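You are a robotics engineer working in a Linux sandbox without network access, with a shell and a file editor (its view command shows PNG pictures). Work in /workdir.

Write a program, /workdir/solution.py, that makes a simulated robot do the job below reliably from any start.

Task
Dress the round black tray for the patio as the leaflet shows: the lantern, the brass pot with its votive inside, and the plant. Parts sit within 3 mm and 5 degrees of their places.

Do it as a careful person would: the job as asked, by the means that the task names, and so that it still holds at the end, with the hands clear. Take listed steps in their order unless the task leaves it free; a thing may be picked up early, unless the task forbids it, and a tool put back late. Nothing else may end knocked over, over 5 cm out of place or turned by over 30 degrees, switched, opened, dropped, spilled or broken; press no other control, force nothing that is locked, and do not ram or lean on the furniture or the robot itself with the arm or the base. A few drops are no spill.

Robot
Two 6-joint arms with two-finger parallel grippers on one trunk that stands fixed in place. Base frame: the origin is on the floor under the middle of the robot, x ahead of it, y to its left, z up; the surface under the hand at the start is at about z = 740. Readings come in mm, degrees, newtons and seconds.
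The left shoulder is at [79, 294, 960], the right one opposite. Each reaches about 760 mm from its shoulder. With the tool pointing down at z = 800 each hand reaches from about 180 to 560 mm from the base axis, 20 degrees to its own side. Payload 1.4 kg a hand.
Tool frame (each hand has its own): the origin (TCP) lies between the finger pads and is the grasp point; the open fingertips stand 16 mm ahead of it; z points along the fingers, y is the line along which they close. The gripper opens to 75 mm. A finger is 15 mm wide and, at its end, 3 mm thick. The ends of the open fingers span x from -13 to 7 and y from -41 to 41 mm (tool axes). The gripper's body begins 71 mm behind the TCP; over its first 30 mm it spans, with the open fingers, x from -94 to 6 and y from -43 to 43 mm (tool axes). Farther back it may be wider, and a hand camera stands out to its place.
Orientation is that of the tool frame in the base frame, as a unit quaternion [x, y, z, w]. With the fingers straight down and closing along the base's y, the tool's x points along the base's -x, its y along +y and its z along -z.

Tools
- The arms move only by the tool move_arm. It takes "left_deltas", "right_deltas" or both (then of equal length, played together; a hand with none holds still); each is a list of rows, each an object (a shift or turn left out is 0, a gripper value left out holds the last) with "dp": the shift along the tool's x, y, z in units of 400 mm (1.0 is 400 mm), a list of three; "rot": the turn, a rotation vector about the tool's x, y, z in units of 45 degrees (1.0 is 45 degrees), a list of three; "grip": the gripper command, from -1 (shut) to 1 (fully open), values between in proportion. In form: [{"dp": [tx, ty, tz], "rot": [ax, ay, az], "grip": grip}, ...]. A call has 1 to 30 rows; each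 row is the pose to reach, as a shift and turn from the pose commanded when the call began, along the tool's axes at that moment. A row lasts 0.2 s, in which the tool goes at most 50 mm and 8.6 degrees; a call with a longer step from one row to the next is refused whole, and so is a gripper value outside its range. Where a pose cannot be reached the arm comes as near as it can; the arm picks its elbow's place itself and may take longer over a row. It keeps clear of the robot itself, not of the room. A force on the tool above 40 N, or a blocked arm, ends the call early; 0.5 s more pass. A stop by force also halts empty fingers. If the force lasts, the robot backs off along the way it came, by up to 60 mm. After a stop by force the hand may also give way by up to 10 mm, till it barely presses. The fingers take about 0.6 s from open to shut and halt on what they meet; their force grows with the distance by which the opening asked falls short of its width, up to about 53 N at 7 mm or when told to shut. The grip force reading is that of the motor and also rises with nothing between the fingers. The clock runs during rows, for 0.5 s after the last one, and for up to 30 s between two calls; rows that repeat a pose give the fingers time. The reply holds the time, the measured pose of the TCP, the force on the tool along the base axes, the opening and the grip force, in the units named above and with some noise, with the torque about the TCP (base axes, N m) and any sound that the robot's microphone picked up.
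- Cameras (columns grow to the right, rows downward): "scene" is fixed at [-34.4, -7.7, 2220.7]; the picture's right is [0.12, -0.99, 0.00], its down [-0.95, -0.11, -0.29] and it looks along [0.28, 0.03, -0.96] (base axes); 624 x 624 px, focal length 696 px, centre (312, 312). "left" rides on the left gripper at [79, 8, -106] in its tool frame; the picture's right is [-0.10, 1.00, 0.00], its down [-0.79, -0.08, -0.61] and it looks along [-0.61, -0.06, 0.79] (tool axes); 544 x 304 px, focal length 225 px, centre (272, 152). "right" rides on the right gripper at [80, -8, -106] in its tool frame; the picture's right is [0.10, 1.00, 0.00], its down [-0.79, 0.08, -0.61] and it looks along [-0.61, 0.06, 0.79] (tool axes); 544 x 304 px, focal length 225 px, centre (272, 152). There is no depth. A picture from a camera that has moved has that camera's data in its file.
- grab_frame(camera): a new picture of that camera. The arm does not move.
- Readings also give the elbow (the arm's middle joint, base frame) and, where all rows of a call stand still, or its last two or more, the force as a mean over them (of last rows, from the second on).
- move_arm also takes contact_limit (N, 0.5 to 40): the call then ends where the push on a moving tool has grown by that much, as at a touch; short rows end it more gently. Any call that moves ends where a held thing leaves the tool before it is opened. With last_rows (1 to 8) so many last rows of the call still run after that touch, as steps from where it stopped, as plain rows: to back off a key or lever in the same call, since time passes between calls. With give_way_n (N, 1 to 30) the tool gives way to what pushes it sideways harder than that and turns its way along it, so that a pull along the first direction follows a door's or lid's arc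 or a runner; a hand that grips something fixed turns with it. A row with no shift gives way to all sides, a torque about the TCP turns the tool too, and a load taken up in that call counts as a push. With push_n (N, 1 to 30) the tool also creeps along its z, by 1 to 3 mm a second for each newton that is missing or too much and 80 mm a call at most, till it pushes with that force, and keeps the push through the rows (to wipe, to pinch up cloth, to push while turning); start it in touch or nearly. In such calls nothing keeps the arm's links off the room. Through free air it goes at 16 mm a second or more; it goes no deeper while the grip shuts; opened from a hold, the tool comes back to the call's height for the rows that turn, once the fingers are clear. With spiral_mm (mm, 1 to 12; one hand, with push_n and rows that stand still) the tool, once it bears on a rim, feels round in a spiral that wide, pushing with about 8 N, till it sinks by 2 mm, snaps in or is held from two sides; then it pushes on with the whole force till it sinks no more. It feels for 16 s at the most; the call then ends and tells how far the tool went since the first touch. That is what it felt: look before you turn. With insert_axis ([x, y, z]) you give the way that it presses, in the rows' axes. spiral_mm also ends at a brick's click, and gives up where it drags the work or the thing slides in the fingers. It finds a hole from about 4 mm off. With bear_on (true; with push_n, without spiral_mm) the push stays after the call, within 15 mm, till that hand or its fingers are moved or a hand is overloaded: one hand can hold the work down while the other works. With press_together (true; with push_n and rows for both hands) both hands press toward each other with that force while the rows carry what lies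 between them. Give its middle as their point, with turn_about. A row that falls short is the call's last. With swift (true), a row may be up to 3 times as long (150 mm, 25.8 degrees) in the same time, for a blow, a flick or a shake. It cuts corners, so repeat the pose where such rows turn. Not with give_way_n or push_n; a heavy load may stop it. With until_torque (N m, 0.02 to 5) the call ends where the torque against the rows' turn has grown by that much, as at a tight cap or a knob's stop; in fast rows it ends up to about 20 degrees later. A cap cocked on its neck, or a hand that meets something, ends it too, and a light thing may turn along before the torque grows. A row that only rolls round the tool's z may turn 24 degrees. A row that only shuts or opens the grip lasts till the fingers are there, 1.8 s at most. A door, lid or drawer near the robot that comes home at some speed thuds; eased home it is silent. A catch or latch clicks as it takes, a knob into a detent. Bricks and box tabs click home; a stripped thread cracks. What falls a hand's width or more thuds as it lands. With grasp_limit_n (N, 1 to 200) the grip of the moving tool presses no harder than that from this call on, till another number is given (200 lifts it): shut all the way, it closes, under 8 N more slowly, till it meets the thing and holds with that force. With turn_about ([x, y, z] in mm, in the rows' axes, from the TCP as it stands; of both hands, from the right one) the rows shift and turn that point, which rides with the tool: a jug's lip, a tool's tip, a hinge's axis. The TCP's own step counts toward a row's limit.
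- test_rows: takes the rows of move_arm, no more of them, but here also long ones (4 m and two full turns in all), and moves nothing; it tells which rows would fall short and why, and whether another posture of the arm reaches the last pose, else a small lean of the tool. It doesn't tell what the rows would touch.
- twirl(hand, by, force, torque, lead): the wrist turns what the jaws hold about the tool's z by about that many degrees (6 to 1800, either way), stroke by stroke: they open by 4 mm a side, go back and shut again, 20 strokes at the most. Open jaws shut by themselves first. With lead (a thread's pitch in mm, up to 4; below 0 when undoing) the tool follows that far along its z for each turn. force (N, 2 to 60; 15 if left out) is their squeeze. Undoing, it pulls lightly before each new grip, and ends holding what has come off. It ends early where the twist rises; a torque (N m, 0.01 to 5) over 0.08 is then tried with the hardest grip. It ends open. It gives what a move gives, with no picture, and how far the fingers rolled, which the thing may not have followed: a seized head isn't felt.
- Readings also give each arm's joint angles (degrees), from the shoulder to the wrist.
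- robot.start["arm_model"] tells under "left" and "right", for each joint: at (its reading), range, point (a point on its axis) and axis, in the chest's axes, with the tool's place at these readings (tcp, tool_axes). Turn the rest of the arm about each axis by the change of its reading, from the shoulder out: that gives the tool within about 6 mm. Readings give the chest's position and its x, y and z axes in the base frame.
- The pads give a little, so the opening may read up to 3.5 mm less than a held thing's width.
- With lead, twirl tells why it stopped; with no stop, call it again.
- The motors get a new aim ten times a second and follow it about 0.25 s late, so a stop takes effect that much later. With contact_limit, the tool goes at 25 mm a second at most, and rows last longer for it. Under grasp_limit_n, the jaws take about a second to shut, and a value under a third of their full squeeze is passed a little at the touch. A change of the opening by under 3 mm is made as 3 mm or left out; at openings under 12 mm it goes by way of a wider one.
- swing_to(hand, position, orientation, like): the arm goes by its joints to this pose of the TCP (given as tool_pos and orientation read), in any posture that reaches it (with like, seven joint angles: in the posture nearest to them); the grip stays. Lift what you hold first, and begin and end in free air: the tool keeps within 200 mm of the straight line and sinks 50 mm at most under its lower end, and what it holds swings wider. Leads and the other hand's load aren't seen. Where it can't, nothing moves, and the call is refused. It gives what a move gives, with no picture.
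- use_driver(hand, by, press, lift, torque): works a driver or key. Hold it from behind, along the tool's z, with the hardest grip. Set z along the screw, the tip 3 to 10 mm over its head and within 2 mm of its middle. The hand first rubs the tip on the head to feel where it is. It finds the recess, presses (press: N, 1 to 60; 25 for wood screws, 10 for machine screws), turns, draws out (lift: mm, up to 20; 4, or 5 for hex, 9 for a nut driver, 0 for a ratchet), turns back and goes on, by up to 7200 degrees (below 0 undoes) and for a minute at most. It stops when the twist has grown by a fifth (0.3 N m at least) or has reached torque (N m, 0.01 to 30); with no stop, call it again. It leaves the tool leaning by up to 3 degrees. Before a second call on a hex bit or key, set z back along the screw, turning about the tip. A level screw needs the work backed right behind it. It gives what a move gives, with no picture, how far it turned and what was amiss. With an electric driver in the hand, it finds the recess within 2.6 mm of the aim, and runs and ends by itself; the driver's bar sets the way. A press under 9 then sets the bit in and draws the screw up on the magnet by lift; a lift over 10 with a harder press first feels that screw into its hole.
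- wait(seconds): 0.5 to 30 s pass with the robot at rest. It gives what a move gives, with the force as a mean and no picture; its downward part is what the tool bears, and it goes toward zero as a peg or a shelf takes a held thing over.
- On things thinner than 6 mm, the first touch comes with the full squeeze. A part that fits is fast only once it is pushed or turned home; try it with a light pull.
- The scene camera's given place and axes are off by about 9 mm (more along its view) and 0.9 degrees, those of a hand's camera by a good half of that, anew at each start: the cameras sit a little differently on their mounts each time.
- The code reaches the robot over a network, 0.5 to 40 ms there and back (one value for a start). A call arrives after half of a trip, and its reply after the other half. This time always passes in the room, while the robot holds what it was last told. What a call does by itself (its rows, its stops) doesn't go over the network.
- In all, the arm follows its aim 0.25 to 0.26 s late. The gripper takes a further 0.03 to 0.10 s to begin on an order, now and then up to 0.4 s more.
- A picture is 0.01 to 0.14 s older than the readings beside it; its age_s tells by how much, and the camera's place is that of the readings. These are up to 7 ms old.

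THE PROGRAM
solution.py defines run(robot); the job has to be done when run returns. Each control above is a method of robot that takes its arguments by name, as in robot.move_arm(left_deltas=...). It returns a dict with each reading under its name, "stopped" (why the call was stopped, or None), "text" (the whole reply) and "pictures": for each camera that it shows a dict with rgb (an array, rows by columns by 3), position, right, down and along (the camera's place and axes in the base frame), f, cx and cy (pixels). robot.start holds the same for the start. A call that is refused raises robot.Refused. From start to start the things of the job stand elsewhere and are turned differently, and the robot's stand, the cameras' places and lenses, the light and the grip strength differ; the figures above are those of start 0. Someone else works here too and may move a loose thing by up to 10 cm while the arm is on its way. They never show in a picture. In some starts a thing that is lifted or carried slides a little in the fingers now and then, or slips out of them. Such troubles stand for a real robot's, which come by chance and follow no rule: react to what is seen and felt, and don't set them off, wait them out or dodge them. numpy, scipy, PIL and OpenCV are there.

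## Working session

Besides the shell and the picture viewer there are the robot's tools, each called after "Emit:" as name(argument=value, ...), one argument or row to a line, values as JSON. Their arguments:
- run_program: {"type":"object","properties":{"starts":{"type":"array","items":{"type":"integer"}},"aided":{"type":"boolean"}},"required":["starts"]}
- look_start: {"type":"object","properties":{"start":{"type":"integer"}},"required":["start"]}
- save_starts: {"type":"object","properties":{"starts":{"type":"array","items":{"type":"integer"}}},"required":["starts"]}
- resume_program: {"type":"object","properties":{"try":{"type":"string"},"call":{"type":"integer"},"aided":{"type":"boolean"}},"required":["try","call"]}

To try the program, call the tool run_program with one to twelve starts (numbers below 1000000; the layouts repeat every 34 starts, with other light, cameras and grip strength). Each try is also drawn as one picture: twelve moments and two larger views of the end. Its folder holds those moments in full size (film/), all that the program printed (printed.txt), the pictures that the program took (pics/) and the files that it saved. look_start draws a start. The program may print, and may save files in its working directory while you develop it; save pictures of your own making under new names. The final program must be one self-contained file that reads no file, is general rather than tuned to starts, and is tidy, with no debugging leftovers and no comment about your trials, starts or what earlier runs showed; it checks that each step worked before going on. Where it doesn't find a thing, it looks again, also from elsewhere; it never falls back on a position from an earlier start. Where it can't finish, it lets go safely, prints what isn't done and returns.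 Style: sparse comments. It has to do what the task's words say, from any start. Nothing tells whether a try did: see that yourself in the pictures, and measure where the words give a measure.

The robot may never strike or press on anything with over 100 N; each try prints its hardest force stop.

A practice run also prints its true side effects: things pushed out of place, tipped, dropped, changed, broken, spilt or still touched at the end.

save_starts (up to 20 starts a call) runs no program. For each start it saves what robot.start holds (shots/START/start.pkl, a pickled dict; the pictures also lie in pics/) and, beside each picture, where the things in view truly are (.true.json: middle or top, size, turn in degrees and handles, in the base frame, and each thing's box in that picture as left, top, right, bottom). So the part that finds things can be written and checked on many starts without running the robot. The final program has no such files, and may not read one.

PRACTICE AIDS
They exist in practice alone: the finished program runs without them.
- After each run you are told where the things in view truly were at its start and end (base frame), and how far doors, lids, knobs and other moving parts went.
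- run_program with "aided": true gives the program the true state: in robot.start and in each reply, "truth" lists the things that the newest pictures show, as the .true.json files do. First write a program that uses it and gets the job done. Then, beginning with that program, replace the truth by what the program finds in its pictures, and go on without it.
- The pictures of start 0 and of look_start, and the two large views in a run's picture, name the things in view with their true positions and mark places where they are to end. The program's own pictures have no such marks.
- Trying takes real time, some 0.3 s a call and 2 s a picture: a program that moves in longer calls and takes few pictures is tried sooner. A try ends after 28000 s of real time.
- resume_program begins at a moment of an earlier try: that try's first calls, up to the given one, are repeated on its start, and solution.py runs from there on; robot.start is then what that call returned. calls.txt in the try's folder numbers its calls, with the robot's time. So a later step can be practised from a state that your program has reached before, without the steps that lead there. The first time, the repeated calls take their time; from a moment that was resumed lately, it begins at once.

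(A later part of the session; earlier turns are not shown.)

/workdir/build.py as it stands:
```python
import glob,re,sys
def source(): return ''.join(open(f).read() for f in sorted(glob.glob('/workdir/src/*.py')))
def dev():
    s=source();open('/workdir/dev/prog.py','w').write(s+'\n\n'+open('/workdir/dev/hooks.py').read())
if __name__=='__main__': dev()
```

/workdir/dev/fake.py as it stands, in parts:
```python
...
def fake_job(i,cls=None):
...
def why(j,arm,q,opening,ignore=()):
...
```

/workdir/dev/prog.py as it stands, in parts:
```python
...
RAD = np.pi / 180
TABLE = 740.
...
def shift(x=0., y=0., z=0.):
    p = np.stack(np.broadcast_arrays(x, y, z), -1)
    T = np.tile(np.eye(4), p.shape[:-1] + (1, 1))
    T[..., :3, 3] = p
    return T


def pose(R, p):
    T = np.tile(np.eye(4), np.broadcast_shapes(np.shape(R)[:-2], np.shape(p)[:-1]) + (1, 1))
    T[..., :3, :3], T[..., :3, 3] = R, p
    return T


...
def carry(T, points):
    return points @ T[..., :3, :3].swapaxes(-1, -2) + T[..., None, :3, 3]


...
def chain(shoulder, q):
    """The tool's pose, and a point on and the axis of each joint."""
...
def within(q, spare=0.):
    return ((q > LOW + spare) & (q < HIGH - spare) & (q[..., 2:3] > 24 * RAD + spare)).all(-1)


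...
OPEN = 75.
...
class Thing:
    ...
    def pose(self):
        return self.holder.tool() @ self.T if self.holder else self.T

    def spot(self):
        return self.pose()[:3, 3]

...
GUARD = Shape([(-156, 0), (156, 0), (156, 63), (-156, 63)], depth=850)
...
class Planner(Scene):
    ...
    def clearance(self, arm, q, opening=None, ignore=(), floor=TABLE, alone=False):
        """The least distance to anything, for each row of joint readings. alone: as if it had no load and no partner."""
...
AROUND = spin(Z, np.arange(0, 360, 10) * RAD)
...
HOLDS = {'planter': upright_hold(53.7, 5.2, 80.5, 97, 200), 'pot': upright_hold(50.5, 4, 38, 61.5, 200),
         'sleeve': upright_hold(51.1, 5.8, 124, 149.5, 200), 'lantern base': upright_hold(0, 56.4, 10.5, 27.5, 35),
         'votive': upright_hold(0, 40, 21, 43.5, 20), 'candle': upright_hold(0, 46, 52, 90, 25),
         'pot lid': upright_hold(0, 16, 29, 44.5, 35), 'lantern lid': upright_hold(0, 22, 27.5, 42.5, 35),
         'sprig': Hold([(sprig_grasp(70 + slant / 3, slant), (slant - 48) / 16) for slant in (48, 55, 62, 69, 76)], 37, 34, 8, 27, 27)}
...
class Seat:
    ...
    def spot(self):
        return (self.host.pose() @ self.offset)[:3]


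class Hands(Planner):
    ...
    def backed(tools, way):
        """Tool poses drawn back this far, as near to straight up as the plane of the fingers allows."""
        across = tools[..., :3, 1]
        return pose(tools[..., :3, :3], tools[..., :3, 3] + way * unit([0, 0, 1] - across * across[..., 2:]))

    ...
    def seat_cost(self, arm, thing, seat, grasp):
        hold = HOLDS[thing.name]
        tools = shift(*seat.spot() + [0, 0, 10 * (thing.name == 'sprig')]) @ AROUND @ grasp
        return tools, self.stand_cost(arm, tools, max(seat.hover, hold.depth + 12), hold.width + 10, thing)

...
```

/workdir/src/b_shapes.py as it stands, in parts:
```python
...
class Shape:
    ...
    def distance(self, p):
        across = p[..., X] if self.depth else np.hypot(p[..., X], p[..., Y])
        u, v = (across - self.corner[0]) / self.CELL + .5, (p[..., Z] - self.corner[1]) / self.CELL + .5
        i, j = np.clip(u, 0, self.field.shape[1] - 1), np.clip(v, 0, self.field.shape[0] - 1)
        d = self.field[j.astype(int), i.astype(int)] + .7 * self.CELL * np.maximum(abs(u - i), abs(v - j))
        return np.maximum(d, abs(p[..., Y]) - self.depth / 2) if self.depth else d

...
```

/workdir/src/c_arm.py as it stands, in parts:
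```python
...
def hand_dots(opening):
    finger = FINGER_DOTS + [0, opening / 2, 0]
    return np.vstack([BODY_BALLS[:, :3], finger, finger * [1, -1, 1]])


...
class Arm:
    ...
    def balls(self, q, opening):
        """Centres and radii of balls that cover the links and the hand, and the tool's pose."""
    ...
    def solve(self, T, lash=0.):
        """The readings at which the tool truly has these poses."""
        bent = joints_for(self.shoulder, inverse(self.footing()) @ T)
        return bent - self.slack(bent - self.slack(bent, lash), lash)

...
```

View /workdir/tmp/m.png

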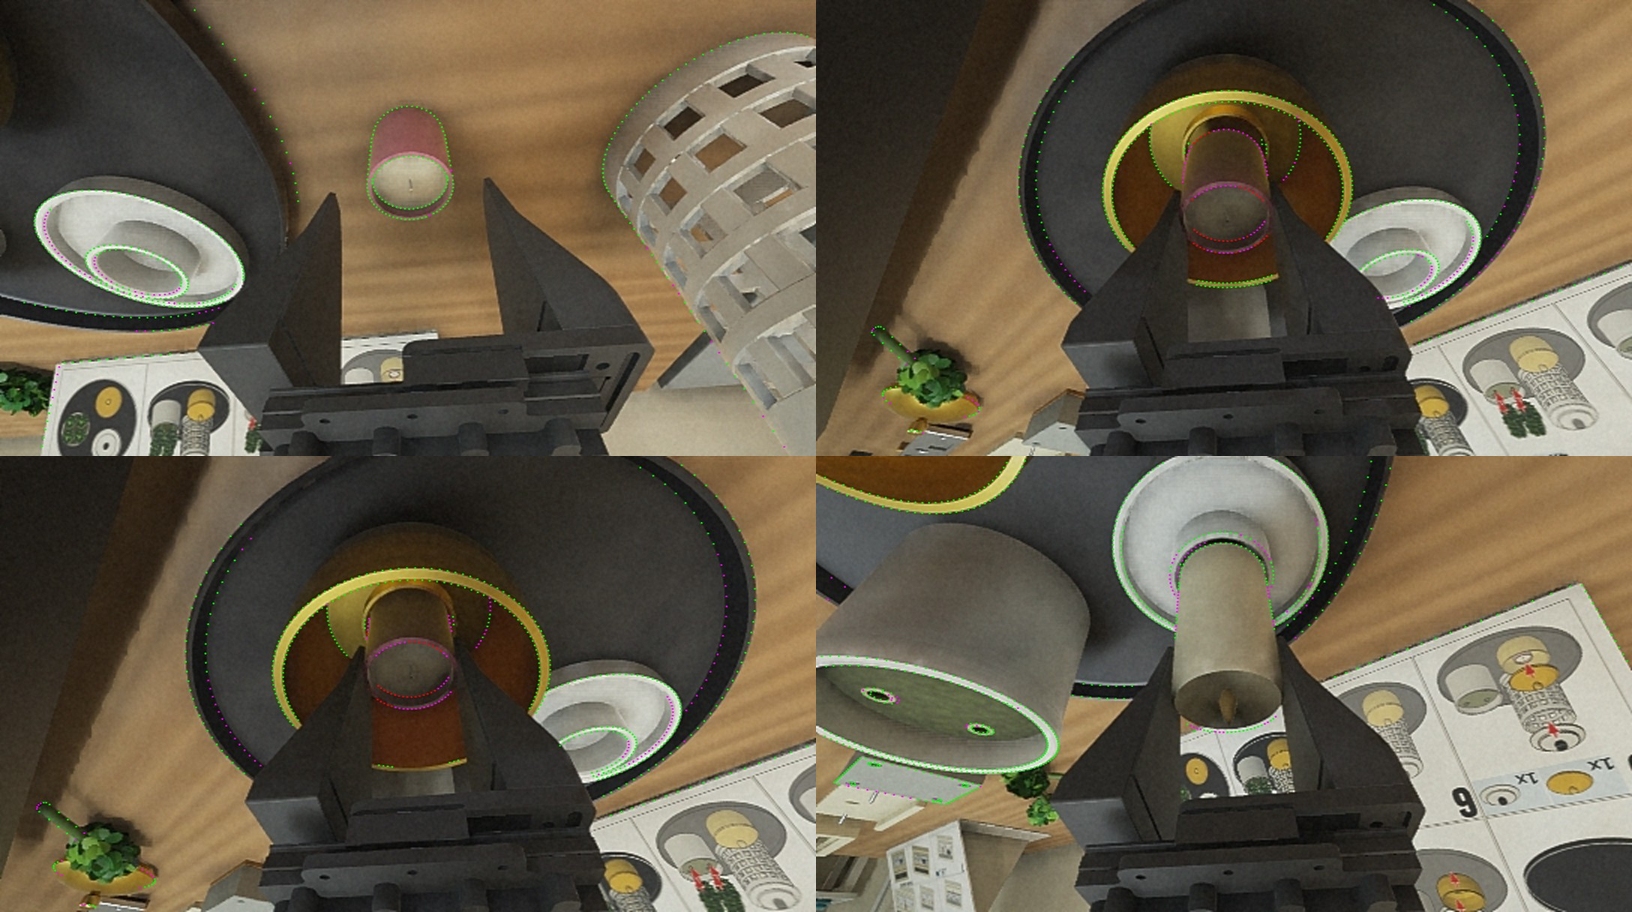

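```bash
cd /workdir; df -h /workdir | tail -1; du -sh runs/012_start0 runs; cat > t21.py <<'EOF'
import sys,time,collections;sys.path.insert(0,'/workdir/dev')
import build;build.dev()
from fake import *
for i,n in ((30,'lantern base'),):
    j=fake_job(i)
    for m,s in j.seats.items():
        if m==n: break
        j.parts[m].T=shift(*s.spot())
    t=j.parts[n];arm=j.left;h=HOLDS[n]
    for g,_ in h.grasps[:6]:
        tools=t.pose()@AROUND@g;print(n,round(np.arcsin(-g[2,0])/RAD), np.isfinite(j.seat_cost(arm,t,j.seats[n],g)[1]).sum())
        for T in tools:
            q=arm.solve(j.backed(T,np.array([0,h.depth+25])[:,None]))
            if within(q,2*RAD).all():
                ar=carry(shift(z=-797)@chain(arm.shoulder,q)[0],hand_dots(OPEN));r=arm.balls(q,75)[1];d=(GUARD.distance(ar)-np.maximum(r[9:],6.5))
                print('  ',round(q[0,5]/RAD),'guard',round(d.min()),int(d.min(0).argmin()),round(j.clearance(arm,q,h.opening,[t],TABLE,True).min()),why(j,arm,q[0],75,[t]),why(j,arm,q[1],75,[t]))
EOF
python t21.py
```

```text
/dev/vda        252G  2.9G   79G   4% /
104M	runs/012_start0
430M	runs
lantern base -35 4
   2 guard 28 21 -30 [(np.float64(-29.8), 'sleeve', 21), (np.float64(10.0), 'table', 29)] [(np.float64(-9.5), 'sleeve', 19), (np.float64(43.8), 'zone/slab', 27)]
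   -2 guard 20 22 -30 [(np.float64(-29.8), 'sleeve', 21), (np.float64(10.0), 'table', 93)] [(np.float64(-25.5), 'sleeve', 8), (np.float64(43.9), 'zone/slab', 27)]
   -7 guard 14 22 -30 [(np.float64(-29.5), 'sleeve', 8), (np.float64(10.0), 'table', 93)] [(np.float64(-29.5), 'sleeve', 8), (np.float64(43.9), 'zone/slab', 27)]
   -11 guard 9 22 -2 [(np.float64(-2.0), 'sleeve', 8), (np.float64(10.0), 'table', 93)] [(np.float64(-2.0), 'sleeve', 8), (np.float64(39.4), 'zone/slab', 41)]
   -15 guard 4 22 -8 [(np.float64(9.2), 'lantern lid', 81), (np.float64(10.0), 'table', 93)] [(np.float64(17.9), 'sleeve', 8), (np.float64(34.9), 'zone/slab', 41)]
   -20 guard 0 22 -22 [(np.float64(10.0), 'table', 93), (np.float64(11.5), 'lantern lid', 80)] [(np.float64(29.4), 'zone/slab', 47), (np.float64(36.0), 'sleeve', 8)]
   -24 guard -2 22 -32 [(np.float64(10.0), 'table', 93), (np.float64(15.0), 'lantern lid', 80)] [(np.float64(23.5), 'zone/slab', 79), (np.float64(49.1), 'lantern lid', 80)]
   -29 guard -6 70 -48 [(np.float64(10.0), 'table', 93), (np.float64(15.6), 'lantern lid', 144)] [(np.float64(15.5), 'zone/slab', 79), (np.float64(49.7), 'lantern lid', 144)]
   -34 guard -12 70 -72 [(np.float64(10.0), 'table', 93), (np.float64(10.9), 'zone/slab', 91)] [(np.float64(9.5), 'zone/slab', 79), (np.float64(46.5), 'lantern lid', 144)]
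   -39 guard -17 62 -92 [(np.float64(6.3), 'zone/slab', 91), (np.float64(9.2), 'lantern lid', 145)] [(np.float64(4.5), 'zone/slab', 75), (np.float64(43.6), 'lantern lid', 145)]
   -44 guard -30 76 -144 [(np.float64(2.0), 'zone/slab', 21), (np.float64(10.0), 'table', 93)] [(np.float64(-5.5), 'zone/slab', 87), (np.float64(46.2), 'lantern lid', 145)]
   -50 guard -36 2 -166 [(np.float64(-22.5), 'zone/slab', 21), (np.float64(10.0), 'table', 93)] [(np.float64(-12.5), 'zone/slab', 11), (np.float64(46.4), 'post', 91)]
   -55 guard -46 2 -208 [(np.float64(-38.5), 'zone/slab', 20), (np.float64(10.0), 'table', 93)] [(np.float64(-30.0), 'zone/slab', 19), (np.float64(43.0), 'post', 17)]
   -61 guard -50 9 -224 [(np.float64(-57.0), 'zone/slab', 20), (np.float64(10.0), 'table', 93)] [(np.float64(-41.0), 'zone/slab', 19), (np.float64(31.1), 'post', 19)]
   61 guard -46 0 -208 [(np.float64(-38.5), 'zone/slab', 20), (np.float64(10.0), 'table', 29)] [(np.float64(-30.0), 'zone/slab', 19), (np.float64(33.5), 'post', 19)]
   55 guard -36 0 -166 [(np.float64(-22.5), 'zone/slab', 21), (np.float64(10.0), 'table', 29)] [(np.float64(-12.5), 'zone/slab', 9), (np.float64(42.0), 'zone/slab', 4)]
   49 guard -30 140 -144 [(np.float64(2.0), 'zone/slab', 21), (np.float64(10.0), 'table', 29)] [(np.float64(-5.5), 'zone/slab', 151), (np.float64(44.0), 'pot', 8)]
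   43 guard -17 126 -92 [(np.float64(6.3), 'zone/slab', 155), (np.float64(8.6), 'tray', 81)] [(np.float64(4.5), 'zone/slab', 139), (np.float64(39.3), 'pot', 8)]
   38 guard -12 134 -72 [(np.float64(9.2), 'pot', 8), (np.float64(10.0), 'table', 29)] [(np.float64(9.5), 'zone/slab', 143), (np.float64(38.6), 'pot', 8)]
   33 guard -6 134 -48 [(np.float64(10.0), 'table', 29), (np.float64(16.0), 'pot', 8)] [(np.float64(15.5), 'zone/slab', 143), (np.float64(45.4), 'pot', 8)]
   28 guard -2 86 -32 [(np.float64(10.0), 'table', 29), (np.float64(21.6), 'tray', 144)] [(np.float64(23.5), 'zone/slab', 143), (np.float64(46.2), 'sleeve', 8)]
   24 guard 0 86 -22 [(np.float64(10.0), 'table', 29), (np.float64(13.6), 'tray', 145)] [(np.float64(28.5), 'sleeve', 8), (np.float64(29.4), 'zone/slab', 111)]
   19 guard 4 86 -8 [(np.float64(8.6), 'tray', 145), (np.float64(10.0), 'table', 29)] [(np.float64(10.2), 'sleeve', 8), (np.float64(34.9), 'zone/slab', 105)]
   15 guard 9 86 -14 [(np.float64(-13.0), 'sleeve', 8), (np.float64(10.0), 'table', 29)] [(np.float64(-13.5), 'sleeve', 8), (np.float64(39.4), 'zone/slab', 105)]
   10 guard 14 86 -40 [(np.float64(-40.5), 'sleeve', 8), (np.float64(10.0), 'table', 29)] [(np.float64(-40.0), 'sleeve', 8), (np.float64(43.9), 'zone/slab', 27)]
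   6 guard 20 86 -30 [(np.float64(-30.5), 'sleeve', 21), (np.float64(10.0), 'table', 29)] [(np.float64(-15.0), 'sleeve', 8), (np.float64(43.9), 'zone/slab', 27)]
lantern base -25 8
   2 guard 25 18 -20 [(np.float64(-19.5), 'sleeve', 8), (np.float64(9.4), 'zone/slab', 27)] [(np.float64(-4.5), 'sleeve', 8), (np.float64(34.3), 'zone/slab', 27)]
   -3 guard 22 22 -32 [(np.float64(-32.5), 'sleeve', 8), (np.float64(9.9), 'zone/slab', 27)] [(np.float64(-8.9), 'sleeve', 8), (np.float64(34.6), 'zone/slab', 27)]
   -8 guard 15 22 -28 [(np.float64(-28.5), 'sleeve', 8), (np.float64(10.0), 'table', 93)] [(np.float64(-8.1), 'sleeve', 8), (np.float64(35.2), 'zone/slab', 27)]
   -13 guard 10 22 -6 [(np.float64(-5.5), 'sleeve', 8), (np.float64(10.0), 'table', 93)] [(np.float64(5.1), 'sleeve', 8), (np.float64(36.4), 'zone/slab', 27)]
   -18 guard 5 22 -4 [(np.float64(10.0), 'table', 93), (np.float64(13.1), 'sleeve', 8)] [(np.float64(22.5), 'sleeve', 8), (np.float64(32.4), 'zone/slab', 47)]
   -24 guard 1 22 -20 [(np.float64(10.0), 'table', 93), (np.float64(18.2), 'zone/slab', 27)] [(np.float64(25.5), 'zone/slab', 79), (np.float64(38.7), 'sleeve', 8)]
   -29 guard -3 70 -36 [(np.float64(10.0), 'table', 93), (np.float64(19.6), 'zone/slab', 91)] [(np.float64(18.5), 'zone/slab', 79), (np.float64(47.3), 'post', 27)]
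   -35 guard -9 70 -60 [(np.float64(10.0), 'table', 93), (np.float64(13.1), 'zone/slab', 91)] [(np.float64(12.0), 'zone/slab', 79), (np.float64(50.3), 'post', 27)]
   -40 guard -14 70 -78 [(np.float64(8.1), 'zone/slab', 91), (np.float64(10.0), 'table', 93)] [(np.float64(7.5), 'zone/slab', 79), (np.float64(52.0), 'table', 93)]
   -46 guard -17 68 -92 [(np.float64(4.6), 'zone/slab', 91), (np.float64(10.0), 'table', 93)] [(np.float64(4.5), 'zone/slab', 73), (np.float64(49.7), 'post', 91)]
   -53 guard -30 62 -146 [(np.float64(2.6), 'zone/slab', 91), (np.float64(10.0), 'table', 93)] [(np.float64(-7.5), 'zone/slab', 85), (np.float64(46.9), 'post', 91)]
   -59 guard -37 62 -172 [(np.float64(-10.5), 'zone/slab', 20), (np.float64(10.0), 'table', 93)] [(np.float64(-18.5), 'zone/slab', 11), (np.float64(45.5), 'post', 17)]
   -67 guard -37 62 -172 [(np.float64(-28.0), 'zone/slab', 20), (np.float64(10.0), 'table', 93)] [(np.float64(-31.0), 'zone/slab', 11), (np.float64(40.9), 'post', 17)]
   74 guard -37 126 -172 [(np.float64(-28.0), 'zone/slab', 20), (np.float64(10.0), 'table', 29)] [(np.float64(-31.0), 'zone/slab', 9), (np.float64(31.4), 'post', 19)]
   66 guard -38 126 -174 [(np.float64(-10.5), 'zone/slab', 20), (np.float64(10.0), 'table', 29)] [(np.float64(-18.5), 'zone/slab', 9), (np.float64(41.7), 'post', 15)]
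   59 guard -36 136 -166 [(np.float64(2.6), 'zone/slab', 155), (np.float64(10.0), 'table', 29)] [(np.float64(-7.5), 'zone/slab', 149), (np.float64(46.0), 'post', 155)]
   52 guard -17 132 -92 [(np.float64(4.6), 'zone/slab', 155), (np.float64(10.0), 'table', 29)] [(np.float64(4.5), 'zone/slab', 137), (np.float64(47.2), 'post', 155)]
   46 guard -14 134 -78 [(np.float64(8.1), 'zone/slab', 155), (np.float64(10.0), 'table', 29)] [(np.float64(7.5), 'zone/slab', 143), (np.float64(50.3), 'post', 155)]
   40 guard -9 134 -60 [(np.float64(10.0), 'table', 29), (np.float64(13.1), 'zone/slab', 155)] [(np.float64(12.0), 'zone/slab', 143), (np.float64(52.0), 'table', 29)]
   34 guard -3 134 -36 [(np.float64(10.0), 'table', 29), (np.float64(19.6), 'zone/slab', 155)] [(np.float64(18.5), 'zone/slab', 143), (np.float64(47.6), 'sleeve', 8)]
   28 guard 2 86 -18 [(np.float64(10.0), 'table', 29), (np.float64(18.2), 'zone/slab', 27)] [(np.float64(25.5), 'zone/slab', 143), (np.float64(31.6), 'sleeve', 8)]
   23 guard 5 86 -4 [(np.float64(5.4), 'sleeve', 8), (np.float64(10.0), 'table', 29)] [(np.float64(15.1), 'sleeve', 8), (np.float64(32.4), 'zone/slab', 111)]
   18 guard 10 86 -16 [(np.float64(-16.5), 'sleeve', 8), (np.float64(10.0), 'table', 29)] [(np.float64(-1.9), 'sleeve', 8), (np.float64(36.4), 'zone/slab', 27)]
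   12 guard 15 86 -38 [(np.float64(-38.5), 'sleeve', 8), (np.float64(10.0), 'table', 29)] [(np.float64(-9.5), 'sleeve', 8), (np.float64(35.2), 'zone/slab', 27)]
   7 guard 22 86 -25 [(np.float64(-25.0), 'sleeve', 8), (np.float64(9.9), 'zone/slab', 27)] [(np.float64(-7.4), 'sleeve', 8), (np.float64(34.6), 'zone/slab', 27)]
lantern base -15 16
   3 guard 16 18 -26 [(np.float64(-26.0), 'sleeve', 8), (np.float64(-17.0), 'zone/slab', 27)] [(np.float64(12.0), 'sleeve', 8), (np.float64(19.1), 'zone/slab', 27)]
   -3 guard 16 18 -25 [(np.float64(-25.1), 'sleeve', 8), (np.float64(-16.0), 'zone/slab', 27)] [(np.float64(12.9), 'sleeve', 8), (np.float64(19.3), 'zone/slab', 27)]
   -9 guard 16 18 -16 [(np.float64(-16.4), 'sleeve', 8), (np.float64(-14.0), 'zone/slab', 27)] [(np.float64(15.7), 'sleeve', 8), (np.float64(19.7), 'zone/slab', 27)]
   -16 guard 11 22 -10 [(np.float64(-10.0), 'zone/slab', 27), (np.float64(-1.5), 'sleeve', 8)] [(np.float64(16.5), 'sleeve', 145), (np.float64(20.5), 'zone/slab', 27)]
   -22 guard 5 70 -5 [(np.float64(-5.0), 'zone/slab', 27), (np.float64(9.9), 'table', 93)] [(np.float64(21.6), 'zone/slab', 27), (np.float64(25.0), 'sleeve', 145)]
   -28 guard -2 70 -32 [(np.float64(1.5), 'zone/slab', 27), (np.float64(9.9), 'table', 93)] [(np.float64(19.0), 'zone/slab', 79), (np.float64(35.4), 'post', 27)]
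   -34 guard -8 70 -56 [(np.float64(9.0), 'zone/slab', 27), (np.float64(9.9), 'table', 93)] [(np.float64(13.0), 'zone/slab', 79), (np.float64(41.2), 'post', 27)]
   -41 guard -12 70 -74 [(np.float64(9.0), 'zone/slab', 91), (np.float64(9.9), 'table', 93)] [(np.float64(8.5), 'zone/slab', 79), (np.float64(47.4), 'post', 27)]
   -48 guard -16 70 -86 [(np.float64(6.0), 'zone/slab', 91), (np.float64(9.9), 'table', 93)] [(np.float64(5.5), 'zone/slab', 79), (np.float64(49.9), 'post', 91)]
   -55 guard -17 74 -92 [(np.float64(4.5), 'zone/slab', 91), (np.float64(9.9), 'table', 93)] [(np.float64(4.5), 'zone/slab', 71), (np.float64(47.6), 'post', 91)]
   -62 guard -25 76 -124 [(np.float64(1.3), 'zone/slab', 11), (np.float64(9.9), 'table', 93)] [(np.float64(-13.5), 'zone/slab', 81), (np.float64(47.1), 'post', 91)]
   -70 guard -30 2 -144 [(np.float64(-6.5), 'zone/slab', 11), (np.float64(9.9), 'table', 93)] [(np.float64(-20.5), 'zone/slab', 83), (np.float64(44.9), 'post', 17)]
   -79 guard -40 2 -186 [(np.float64(-12.4), 'zone/slab', 14), (np.float64(9.9), 'table', 93)] [(np.float64(-28.0), 'zone/slab', 11), (np.float64(38.8), 'post', 18)]
   78 guard -30 0 -144 [(np.float64(-6.5), 'zone/slab', 9), (np.float64(9.9), 'table', 29)] [(np.float64(-20.5), 'zone/slab', 147), (np.float64(40.2), 'post', 18)]
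   69 guard -25 140 -124 [(np.float64(1.3), 'zone/slab', 9), (np.float64(9.9), 'table', 29)] [(np.float64(-13.5), 'zone/slab', 145), (np.float64(45.4), 'post', 15)]
   61 guard -16 130 -90 [(np.float64(4.5), 'zone/slab', 155), (np.float64(9.9), 'table', 29)] [(np.float64(4.5), 'zone/slab', 135), (np.float64(47.1), 'post', 155)]
   54 guard -16 134 -86 [(np.float64(6.0), 'zone/slab', 155), (np.float64(9.9), 'table', 29)] [(np.float64(5.5), 'zone/slab', 143), (np.float64(47.9), 'post', 155)]
   47 guard -12 134 -74 [(np.float64(9.0), 'zone/slab', 155), (np.float64(9.9), 'table', 29)] [(np.float64(8.5), 'zone/slab', 143), (np.float64(50.4), 'post', 155)]
   40 guard -8 134 -56 [(np.float64(9.0), 'zone/slab', 27), (np.float64(9.9), 'table', 29)] [(np.float64(13.0), 'zone/slab', 143), (np.float64(44.1), 'sleeve', 8)]
   34 guard -2 134 -32 [(np.float64(1.5), 'zone/slab', 27), (np.float64(9.9), 'table', 29)] [(np.float64(19.0), 'zone/slab', 143), (np.float64(31.8), 'sleeve', 8)]
   27 guard 5 134 -5 [(np.float64(-5.0), 'zone/slab', 27), (np.float64(6.1), 'sleeve', 8)] [(np.float64(21.6), 'zone/slab', 27), (np.float64(22.5), 'sleeve', 81)]
   21 guard 11 90 -10 [(np.float64(-10.2), 'sleeve', 8), (np.float64(-10.0), 'zone/slab', 27)] [(np.float64(16.0), 'sleeve', 81), (np.float64(20.5), 'zone/slab', 27)]
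   15 guard 16 18 -22 [(np.float64(-22.0), 'sleeve', 8), (np.float64(-14.0), 'zone/slab', 27)] [(np.float64(14.3), 'sleeve', 8), (np.float64(19.7), 'zone/slab', 27)]
   9 guard 16 18 -26 [(np.float64(-26.0), 'sleeve', 8), (np.float64(-16.0), 'zone/slab', 27)] [(np.float64(12.1), 'sleeve', 8), (np.float64(19.3), 'zone/slab', 27)]
lantern base 0 15
   3 guard -3 18 -42 [(np.float64(-42.0), 'zone/slab', 27), (np.float64(-8.6), 'post', 27)] [(np.float64(-11.0), 'post', 27), (np.float64(0.0), 'zone/slab', 27)]
   -4 guard -3 18 -42 [(np.float64(-42.0), 'zone/slab', 27), (np.float64(-8.2), 'post', 27)] [(np.float64(-10.5), 'post', 27), (np.float64(0.0), 'zone/slab', 27)]
   -12 guard -3 18 -42 [(np.float64(-42.0), 'zone/slab', 27), (np.float64(-2.7), 'post', 27)] [(np.float64(-4.5), 'post', 27), (np.float64(0.0), 'zone/slab', 27)]
   -20 guard -3 18 -40 [(np.float64(-40.5), 'zone/slab', 27), (np.float64(7.8), 'post', 27)] [(np.float64(0.0), 'zone/slab', 27), (np.float64(6.0), 'post', 27)]
   -28 guard -8 82 -54 [(np.float64(-32.0), 'zone/slab', 27), (np.float64(9.9), 'table', 93)] [(np.float64(0.0), 'zone/slab', 27), (np.float64(17.6), 'post', 27)]
   -36 guard -12 82 -74 [(np.float64(-21.5), 'zone/slab', 27), (np.float64(9.9), 'table', 93)] [(np.float64(0.9), 'zone/slab', 27), (np.float64(27.6), 'post', 27)]
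   -44 guard -16 82 -88 [(np.float64(-9.0), 'zone/slab', 27), (np.float64(9.9), 'table', 93)] [(np.float64(4.5), 'zone/slab', 91), (np.float64(38.1), 'post', 27)]
   -52 guard -18 82 -96 [(np.float64(2.7), 'zone/slab', 91), (np.float64(9.9), 'table', 93)] [(np.float64(2.5), 'zone/slab', 91), (np.float64(46.9), 'post', 91)]
   -60 guard -18 82 -96 [(np.float64(2.7), 'zone/slab', 91), (np.float64(9.9), 'table', 93)] [(np.float64(2.5), 'zone/slab', 91), (np.float64(46.2), 'post', 91)]
   -69 guard -16 62 -90 [(np.float64(4.7), 'zone/slab', 81), (np.float64(9.9), 'table', 93)] [(np.float64(4.5), 'zone/slab', 71), (np.float64(47.3), 'post', 91)]
   -78 guard -32 72 -150 [(np.float64(1.0), 'zone/slab', 81), (np.float64(9.9), 'table', 93)] [(np.float64(-11.0), 'zone/slab', 81), (np.float64(47.3), 'post', 89)]
   -88 guard -36 72 -170 [(np.float64(-9.0), 'zone/slab', 11), (np.float64(9.9), 'table', 93)] [(np.float64(-24.0), 'zone/slab', 81), (np.float64(43.5), 'post', 85)]
   -98 guard -36 71 -170 [(np.float64(-18.5), 'zone/slab', 11), (np.float64(9.9), 'table', 95)] [(np.float64(-27.0), 'zone/slab', 81), (np.float64(36.0), 'post', 83)]
   -109 guard -36 71 -170 [(np.float64(-26.0), 'zone/slab', 11), (np.float64(9.9), 'table', 95)] [(np.float64(-27.0), 'zone/slab', 80), (np.float64(25.6), 'post', 81)]
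   108 guard -36 135 -170 [(np.float64(-18.5), 'zone/slab', 9), (np.float64(9.9), 'table', 31)] [(np.float64(-27.0), 'zone/slab', 145), (np.float64(27.4), 'post', 145)]
   97 guard -36 136 -170 [(np.float64(-9.0), 'zone/slab', 9), (np.float64(9.9), 'table', 31)] [(np.float64(-24.0), 'zone/slab', 145), (np.float64(37.6), 'post', 147)]
   87 guard -32 136 -150 [(np.float64(1.0), 'zone/slab', 145), (np.float64(9.9), 'table', 29)] [(np.float64(-11.0), 'zone/slab', 145), (np.float64(44.5), 'post', 12)]
   77 guard -16 126 -90 [(np.float64(4.7), 'zone/slab', 145), (np.float64(9.9), 'table', 29)] [(np.float64(4.5), 'zone/slab', 135), (np.float64(47.3), 'post', 153)]
   68 guard -18 146 -96 [(np.float64(2.7), 'zone/slab', 155), (np.float64(9.9), 'table', 29)] [(np.float64(2.5), 'zone/slab', 155), (np.float64(47.0), 'post', 155)]
   59 guard -18 146 -96 [(np.float64(2.7), 'zone/slab', 155), (np.float64(9.9), 'table', 29)] [(np.float64(2.5), 'zone/slab', 155), (np.float64(46.2), 'post', 155)]
   51 guard -16 146 -88 [(np.float64(-9.0), 'zone/slab', 27), (np.float64(9.9), 'table', 29)] [(np.float64(4.5), 'zone/slab', 155), (np.float64(46.7), 'post', 27)]
   43 guard -12 146 -74 [(np.float64(-21.5), 'zone/slab', 27), (np.float64(9.9), 'table', 29)] [(np.float64(0.9), 'zone/slab', 27), (np.float64(36.3), 'post', 27)]
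   35 guard -8 146 -54 [(np.float64(-32.0), 'zone/slab', 27), (np.float64(9.9), 'table', 29)] [(np.float64(0.0), 'zone/slab', 27), (np.float64(25.8), 'post', 27)]
   27 guard -3 18 -40 [(np.float64(-40.5), 'zone/slab', 27), (np.float64(9.9), 'table', 29)] [(np.float64(0.0), 'zone/slab', 27), (np.float64(15.9), 'post', 27)]
   19 guard -3 18 -42 [(np.float64(-42.0), 'zone/slab', 27), (np.float64(5.8), 'post', 27)] [(np.float64(0.0), 'zone/slab', 27), (np.float64(4.0), 'post', 27)]
   11 guard -3 18 -42 [(np.float64(-42.0), 'zone/slab', 27), (np.float64(-4.2), 'post', 27)] [(np.float64(-6.0), 'post', 27), (np.float64(0.0), 'zone/slab', 27)]
lantern base 8 23
   4 guard -16 18 -86 [(np.float64(-54.5), 'zone/slab', 27), (np.float64(-4.5), 'post', 27)] [(np.float64(-27.0), 'post', 27), (np.float64(-12.5), 'zone/slab', 27)]
   -5 guard -16 18 -86 [(np.float64(-54.5), 'zone/slab', 27), (np.float64(-4.5), 'post', 27)] [(np.float64(-26.0), 'post', 27), (np.float64(-12.5), 'zone/slab', 27)]
   -14 guard -16 18 -86 [(np.float64(-54.5), 'zone/slab', 27), (np.float64(-2.7), 'post', 27)] [(np.float64(-17.0), 'post', 27), (np.float64(-12.5), 'zone/slab', 27)]
   -23 guard -16 18 -86 [(np.float64(-54.5), 'zone/slab', 27), (np.float64(5.3), 'post', 27)] [(np.float64(-12.5), 'zone/slab', 27), (np.float64(-3.0), 'post', 27)]
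   -31 guard -16 18 -86 [(np.float64(-44.0), 'zone/slab', 27), (np.float64(9.8), 'table', 95)] [(np.float64(-12.5), 'zone/slab', 27), (np.float64(14.0), 'post', 27)]
   -40 guard -18 82 -98 [(np.float64(-31.5), 'zone/slab', 27), (np.float64(9.8), 'table', 95)] [(np.float64(-12.5), 'zone/slab', 27), (np.float64(26.4), 'post', 27)]
   -50 guard -20 82 -106 [(np.float64(-17.0), 'zone/slab', 27), (np.float64(9.8), 'table', 95)] [(np.float64(-9.8), 'zone/slab', 27), (np.float64(38.8), 'post', 27)]
   -59 guard -21 82 -108 [(np.float64(-1.0), 'zone/slab', 27), (np.float64(9.8), 'table', 95)] [(np.float64(-0.5), 'zone/slab', 91), (np.float64(44.7), 'post', 91)]
   -68 guard -20 82 -102 [(np.float64(3.2), 'zone/slab', 91), (np.float64(9.8), 'table', 95)] [(np.float64(1.0), 'zone/slab', 91), (np.float64(46.1), 'post', 91)]
   -78 guard -16 62 -88 [(np.float64(4.5), 'zone/slab', 81), (np.float64(9.8), 'table', 95)] [(np.float64(4.5), 'zone/slab', 71), (np.float64(47.3), 'post', 17)]
   -88 guard -26 74 -128 [(np.float64(-9.0), 'zone/slab', 81), (np.float64(9.8), 'table', 95)] [(np.float64(-9.0), 'zone/slab', 81), (np.float64(46.2), 'post', 87)]
   -98 guard -32 62 -154 [(np.float64(-12.0), 'zone/slab', 81), (np.float64(9.8), 'table', 95)] [(np.float64(-14.0), 'zone/slab', 81), (np.float64(41.6), 'post', 85)]
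   -109 guard -37 62 -172 [(np.float64(-12.5), 'zone/slab', 11), (np.float64(9.8), 'table', 95)] [(np.float64(-17.0), 'zone/slab', 71), (np.float64(32.0), 'post', 83)]
   107 guard -33 126 -156 [(np.float64(-12.0), 'zone/slab', 145), (np.float64(9.8), 'table', 31)] [(np.float64(-14.0), 'zone/slab', 145), (np.float64(33.5), 'post', 147)]
   97 guard -26 138 -128 [(np.float64(-9.0), 'zone/slab', 145), (np.float64(9.8), 'table', 31)] [(np.float64(-9.0), 'zone/slab', 145), (np.float64(43.0), 'post', 149)]
   87 guard -16 126 -88 [(np.float64(4.5), 'zone/slab', 145), (np.float64(9.8), 'table', 31)] [(np.float64(4.5), 'zone/slab', 135), (np.float64(46.7), 'post', 151)]
   77 guard -20 146 -102 [(np.float64(3.2), 'zone/slab', 155), (np.float64(9.8), 'table', 31)] [(np.float64(1.0), 'zone/slab', 155), (np.float64(47.2), 'post', 15)]
   67 guard -21 146 -108 [(np.float64(-1.0), 'zone/slab', 27), (np.float64(9.8), 'table', 31)] [(np.float64(-0.5), 'zone/slab', 155), (np.float64(45.8), 'post', 155)]
   58 guard -20 146 -106 [(np.float64(-17.0), 'zone/slab', 27), (np.float64(9.8), 'table', 31)] [(np.float64(-9.8), 'zone/slab', 27), (np.float64(45.2), 'post', 155)]
   49 guard -18 146 -98 [(np.float64(-31.5), 'zone/slab', 27), (np.float64(9.8), 'table', 31)] [(np.float64(-12.5), 'zone/slab', 27), (np.float64(36.7), 'post', 27)]
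   39 guard -16 18 -86 [(np.float64(-44.0), 'zone/slab', 27), (np.float64(9.8), 'table', 31)] [(np.float64(-12.5), 'zone/slab', 27), (np.float64(24.2), 'post', 27)]
   30 guard -16 18 -86 [(np.float64(-54.5), 'zone/slab', 27), (np.float64(9.8), 'table', 31)] [(np.float64(-12.5), 'zone/slab', 27), (np.float64(11.0), 'post', 27)]
   21 guard -16 18 -86 [(np.float64(-54.5), 'zone/slab', 27), (np.float64(3.5), 'post', 27)] [(np.float64(-12.5), 'zone/slab', 27), (np.float64(-5.5), 'post', 27)]
   13 guard -16 18 -86 [(np.float64(-54.5), 'zone/slab', 27), (np.float64(-3.1), 'post', 27)] [(np.float64(-19.0), 'post', 27), (np.float64(-12.5), 'zone/slab', 27)]
lantern base 16 18
   -16 guard -30 18 -144 [(np.float64(-51.0), 'zone/slab', 27), (np.float64(9.7), 'table', 95)] [(np.float64(-27.0), 'zone/slab', 27), (np.float64(-26.5), 'post', 27)]
   -26 guard -30 18 -144 [(np.float64(-51.0), 'zone/slab', 27), (np.float64(9.7), 'table', 95)] [(np.float64(-27.0), 'zone/slab', 27), (np.float64(-8.5), 'post', 27)]
   -36 guard -30 18 -144 [(np.float64(-51.0), 'zone/slab', 27), (np.float64(9.7), 'table', 95)] [(np.float64(-27.0), 'zone/slab', 27), (np.float64(11.5), 'post', 27)]
   -46 guard -30 18 -146 [(np.float64(-41.0), 'zone/slab', 27), (np.float64(9.7), 'table', 95)] [(np.float64(-27.0), 'zone/slab', 27), (np.float64(26.7), 'post', 27)]
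   -57 guard -30 18 -146 [(np.float64(-24.0), 'zone/slab', 27), (np.float64(9.7), 'table', 95)] [(np.float64(-24.0), 'zone/slab', 27), (np.float64(40.7), 'post', 27)]
   -67 guard -24 82 -120 [(np.float64(-6.0), 'zone/slab', 27), (np.float64(9.7), 'table', 95)] [(np.float64(-6.0), 'zone/slab', 27), (np.float64(44.5), 'post', 91)]
   -78 guard -21 82 -108 [(np.float64(3.1), 'zone/slab', 89), (np.float64(9.7), 'table', 95)] [(np.float64(-0.5), 'zone/slab', 91), (np.float64(45.7), 'post', 17)]
   -88 guard -16 62 -88 [(np.float64(4.5), 'zone/slab', 71), (np.float64(9.7), 'table', 95)] [(np.float64(4.5), 'zone/slab', 71), (np.float64(47.2), 'post', 89)]
   -98 guard -24 62 -118 [(np.float64(-7.0), 'zone/slab', 81), (np.float64(9.7), 'table', 95)] [(np.float64(-3.5), 'zone/slab', 83), (np.float64(45.2), 'post', 85)]
   -109 guard -29 62 -140 [(np.float64(-16.0), 'zone/slab', 81), (np.float64(9.7), 'table', 95)] [(np.float64(-8.5), 'zone/slab', 71), (np.float64(39.8), 'post', 83)]
   108 guard -24 126 -118 [(np.float64(-7.0), 'zone/slab', 145), (np.float64(9.7), 'table', 31)] [(np.float64(-3.5), 'zone/slab', 147), (np.float64(41.2), 'post', 147)]
   97 guard -16 132 -90 [(np.float64(4.5), 'zone/slab', 135), (np.float64(9.7), 'table', 31)] [(np.float64(4.5), 'zone/slab', 135), (np.float64(45.9), 'post', 149)]
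   87 guard -21 146 -108 [(np.float64(3.1), 'zone/slab', 153), (np.float64(9.7), 'table', 31)] [(np.float64(-0.5), 'zone/slab', 155), (np.float64(46.9), 'post', 153)]
   76 guard -24 146 -120 [(np.float64(-6.0), 'zone/slab', 27), (np.float64(9.7), 'table', 31)] [(np.float64(-6.0), 'zone/slab', 27), (np.float64(45.5), 'post', 15)]
   66 guard -30 18 -146 [(np.float64(-24.0), 'zone/slab', 27), (np.float64(9.7), 'table', 31)] [(np.float64(-24.0), 'zone/slab', 27), (np.float64(44.1), 'post', 155)]
   56 guard -30 18 -144 [(np.float64(-41.0), 'zone/slab', 27), (np.float64(9.7), 'table', 31)] [(np.float64(-27.0), 'zone/slab', 27), (np.float64(38.3), 'post', 27)]
   45 guard -30 18 -144 [(np.float64(-51.0), 'zone/slab', 27), (np.float64(9.7), 'table', 31)] [(np.float64(-27.0), 'zone/slab', 27), (np.float64(24.2), 'post', 27)]
   35 guard -30 18 -144 [(np.float64(-51.0), 'zone/slab', 27), (np.float64(9.7), 'table', 31)] [(np.float64(-27.0), 'zone/slab', 27), (np.float64(8.0), 'post', 27)]
   25 guard -30 18 -144 [(np.float64(-51.0), 'zone/slab', 27), (np.float64(9.7), 'table', 31)] [(np.float64(-27.0), 'zone/slab', 27), (np.float64(-11.5), 'post', 27)]
   15 guard -30 18 -144 [(np.float64(-51.0), 'zone/slab', 27), (np.float64(9.7), 'table', 31)] [(np.float64(-29.0), 'post', 27), (np.float64(-27.0), 'zone/slab', 27)]
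```

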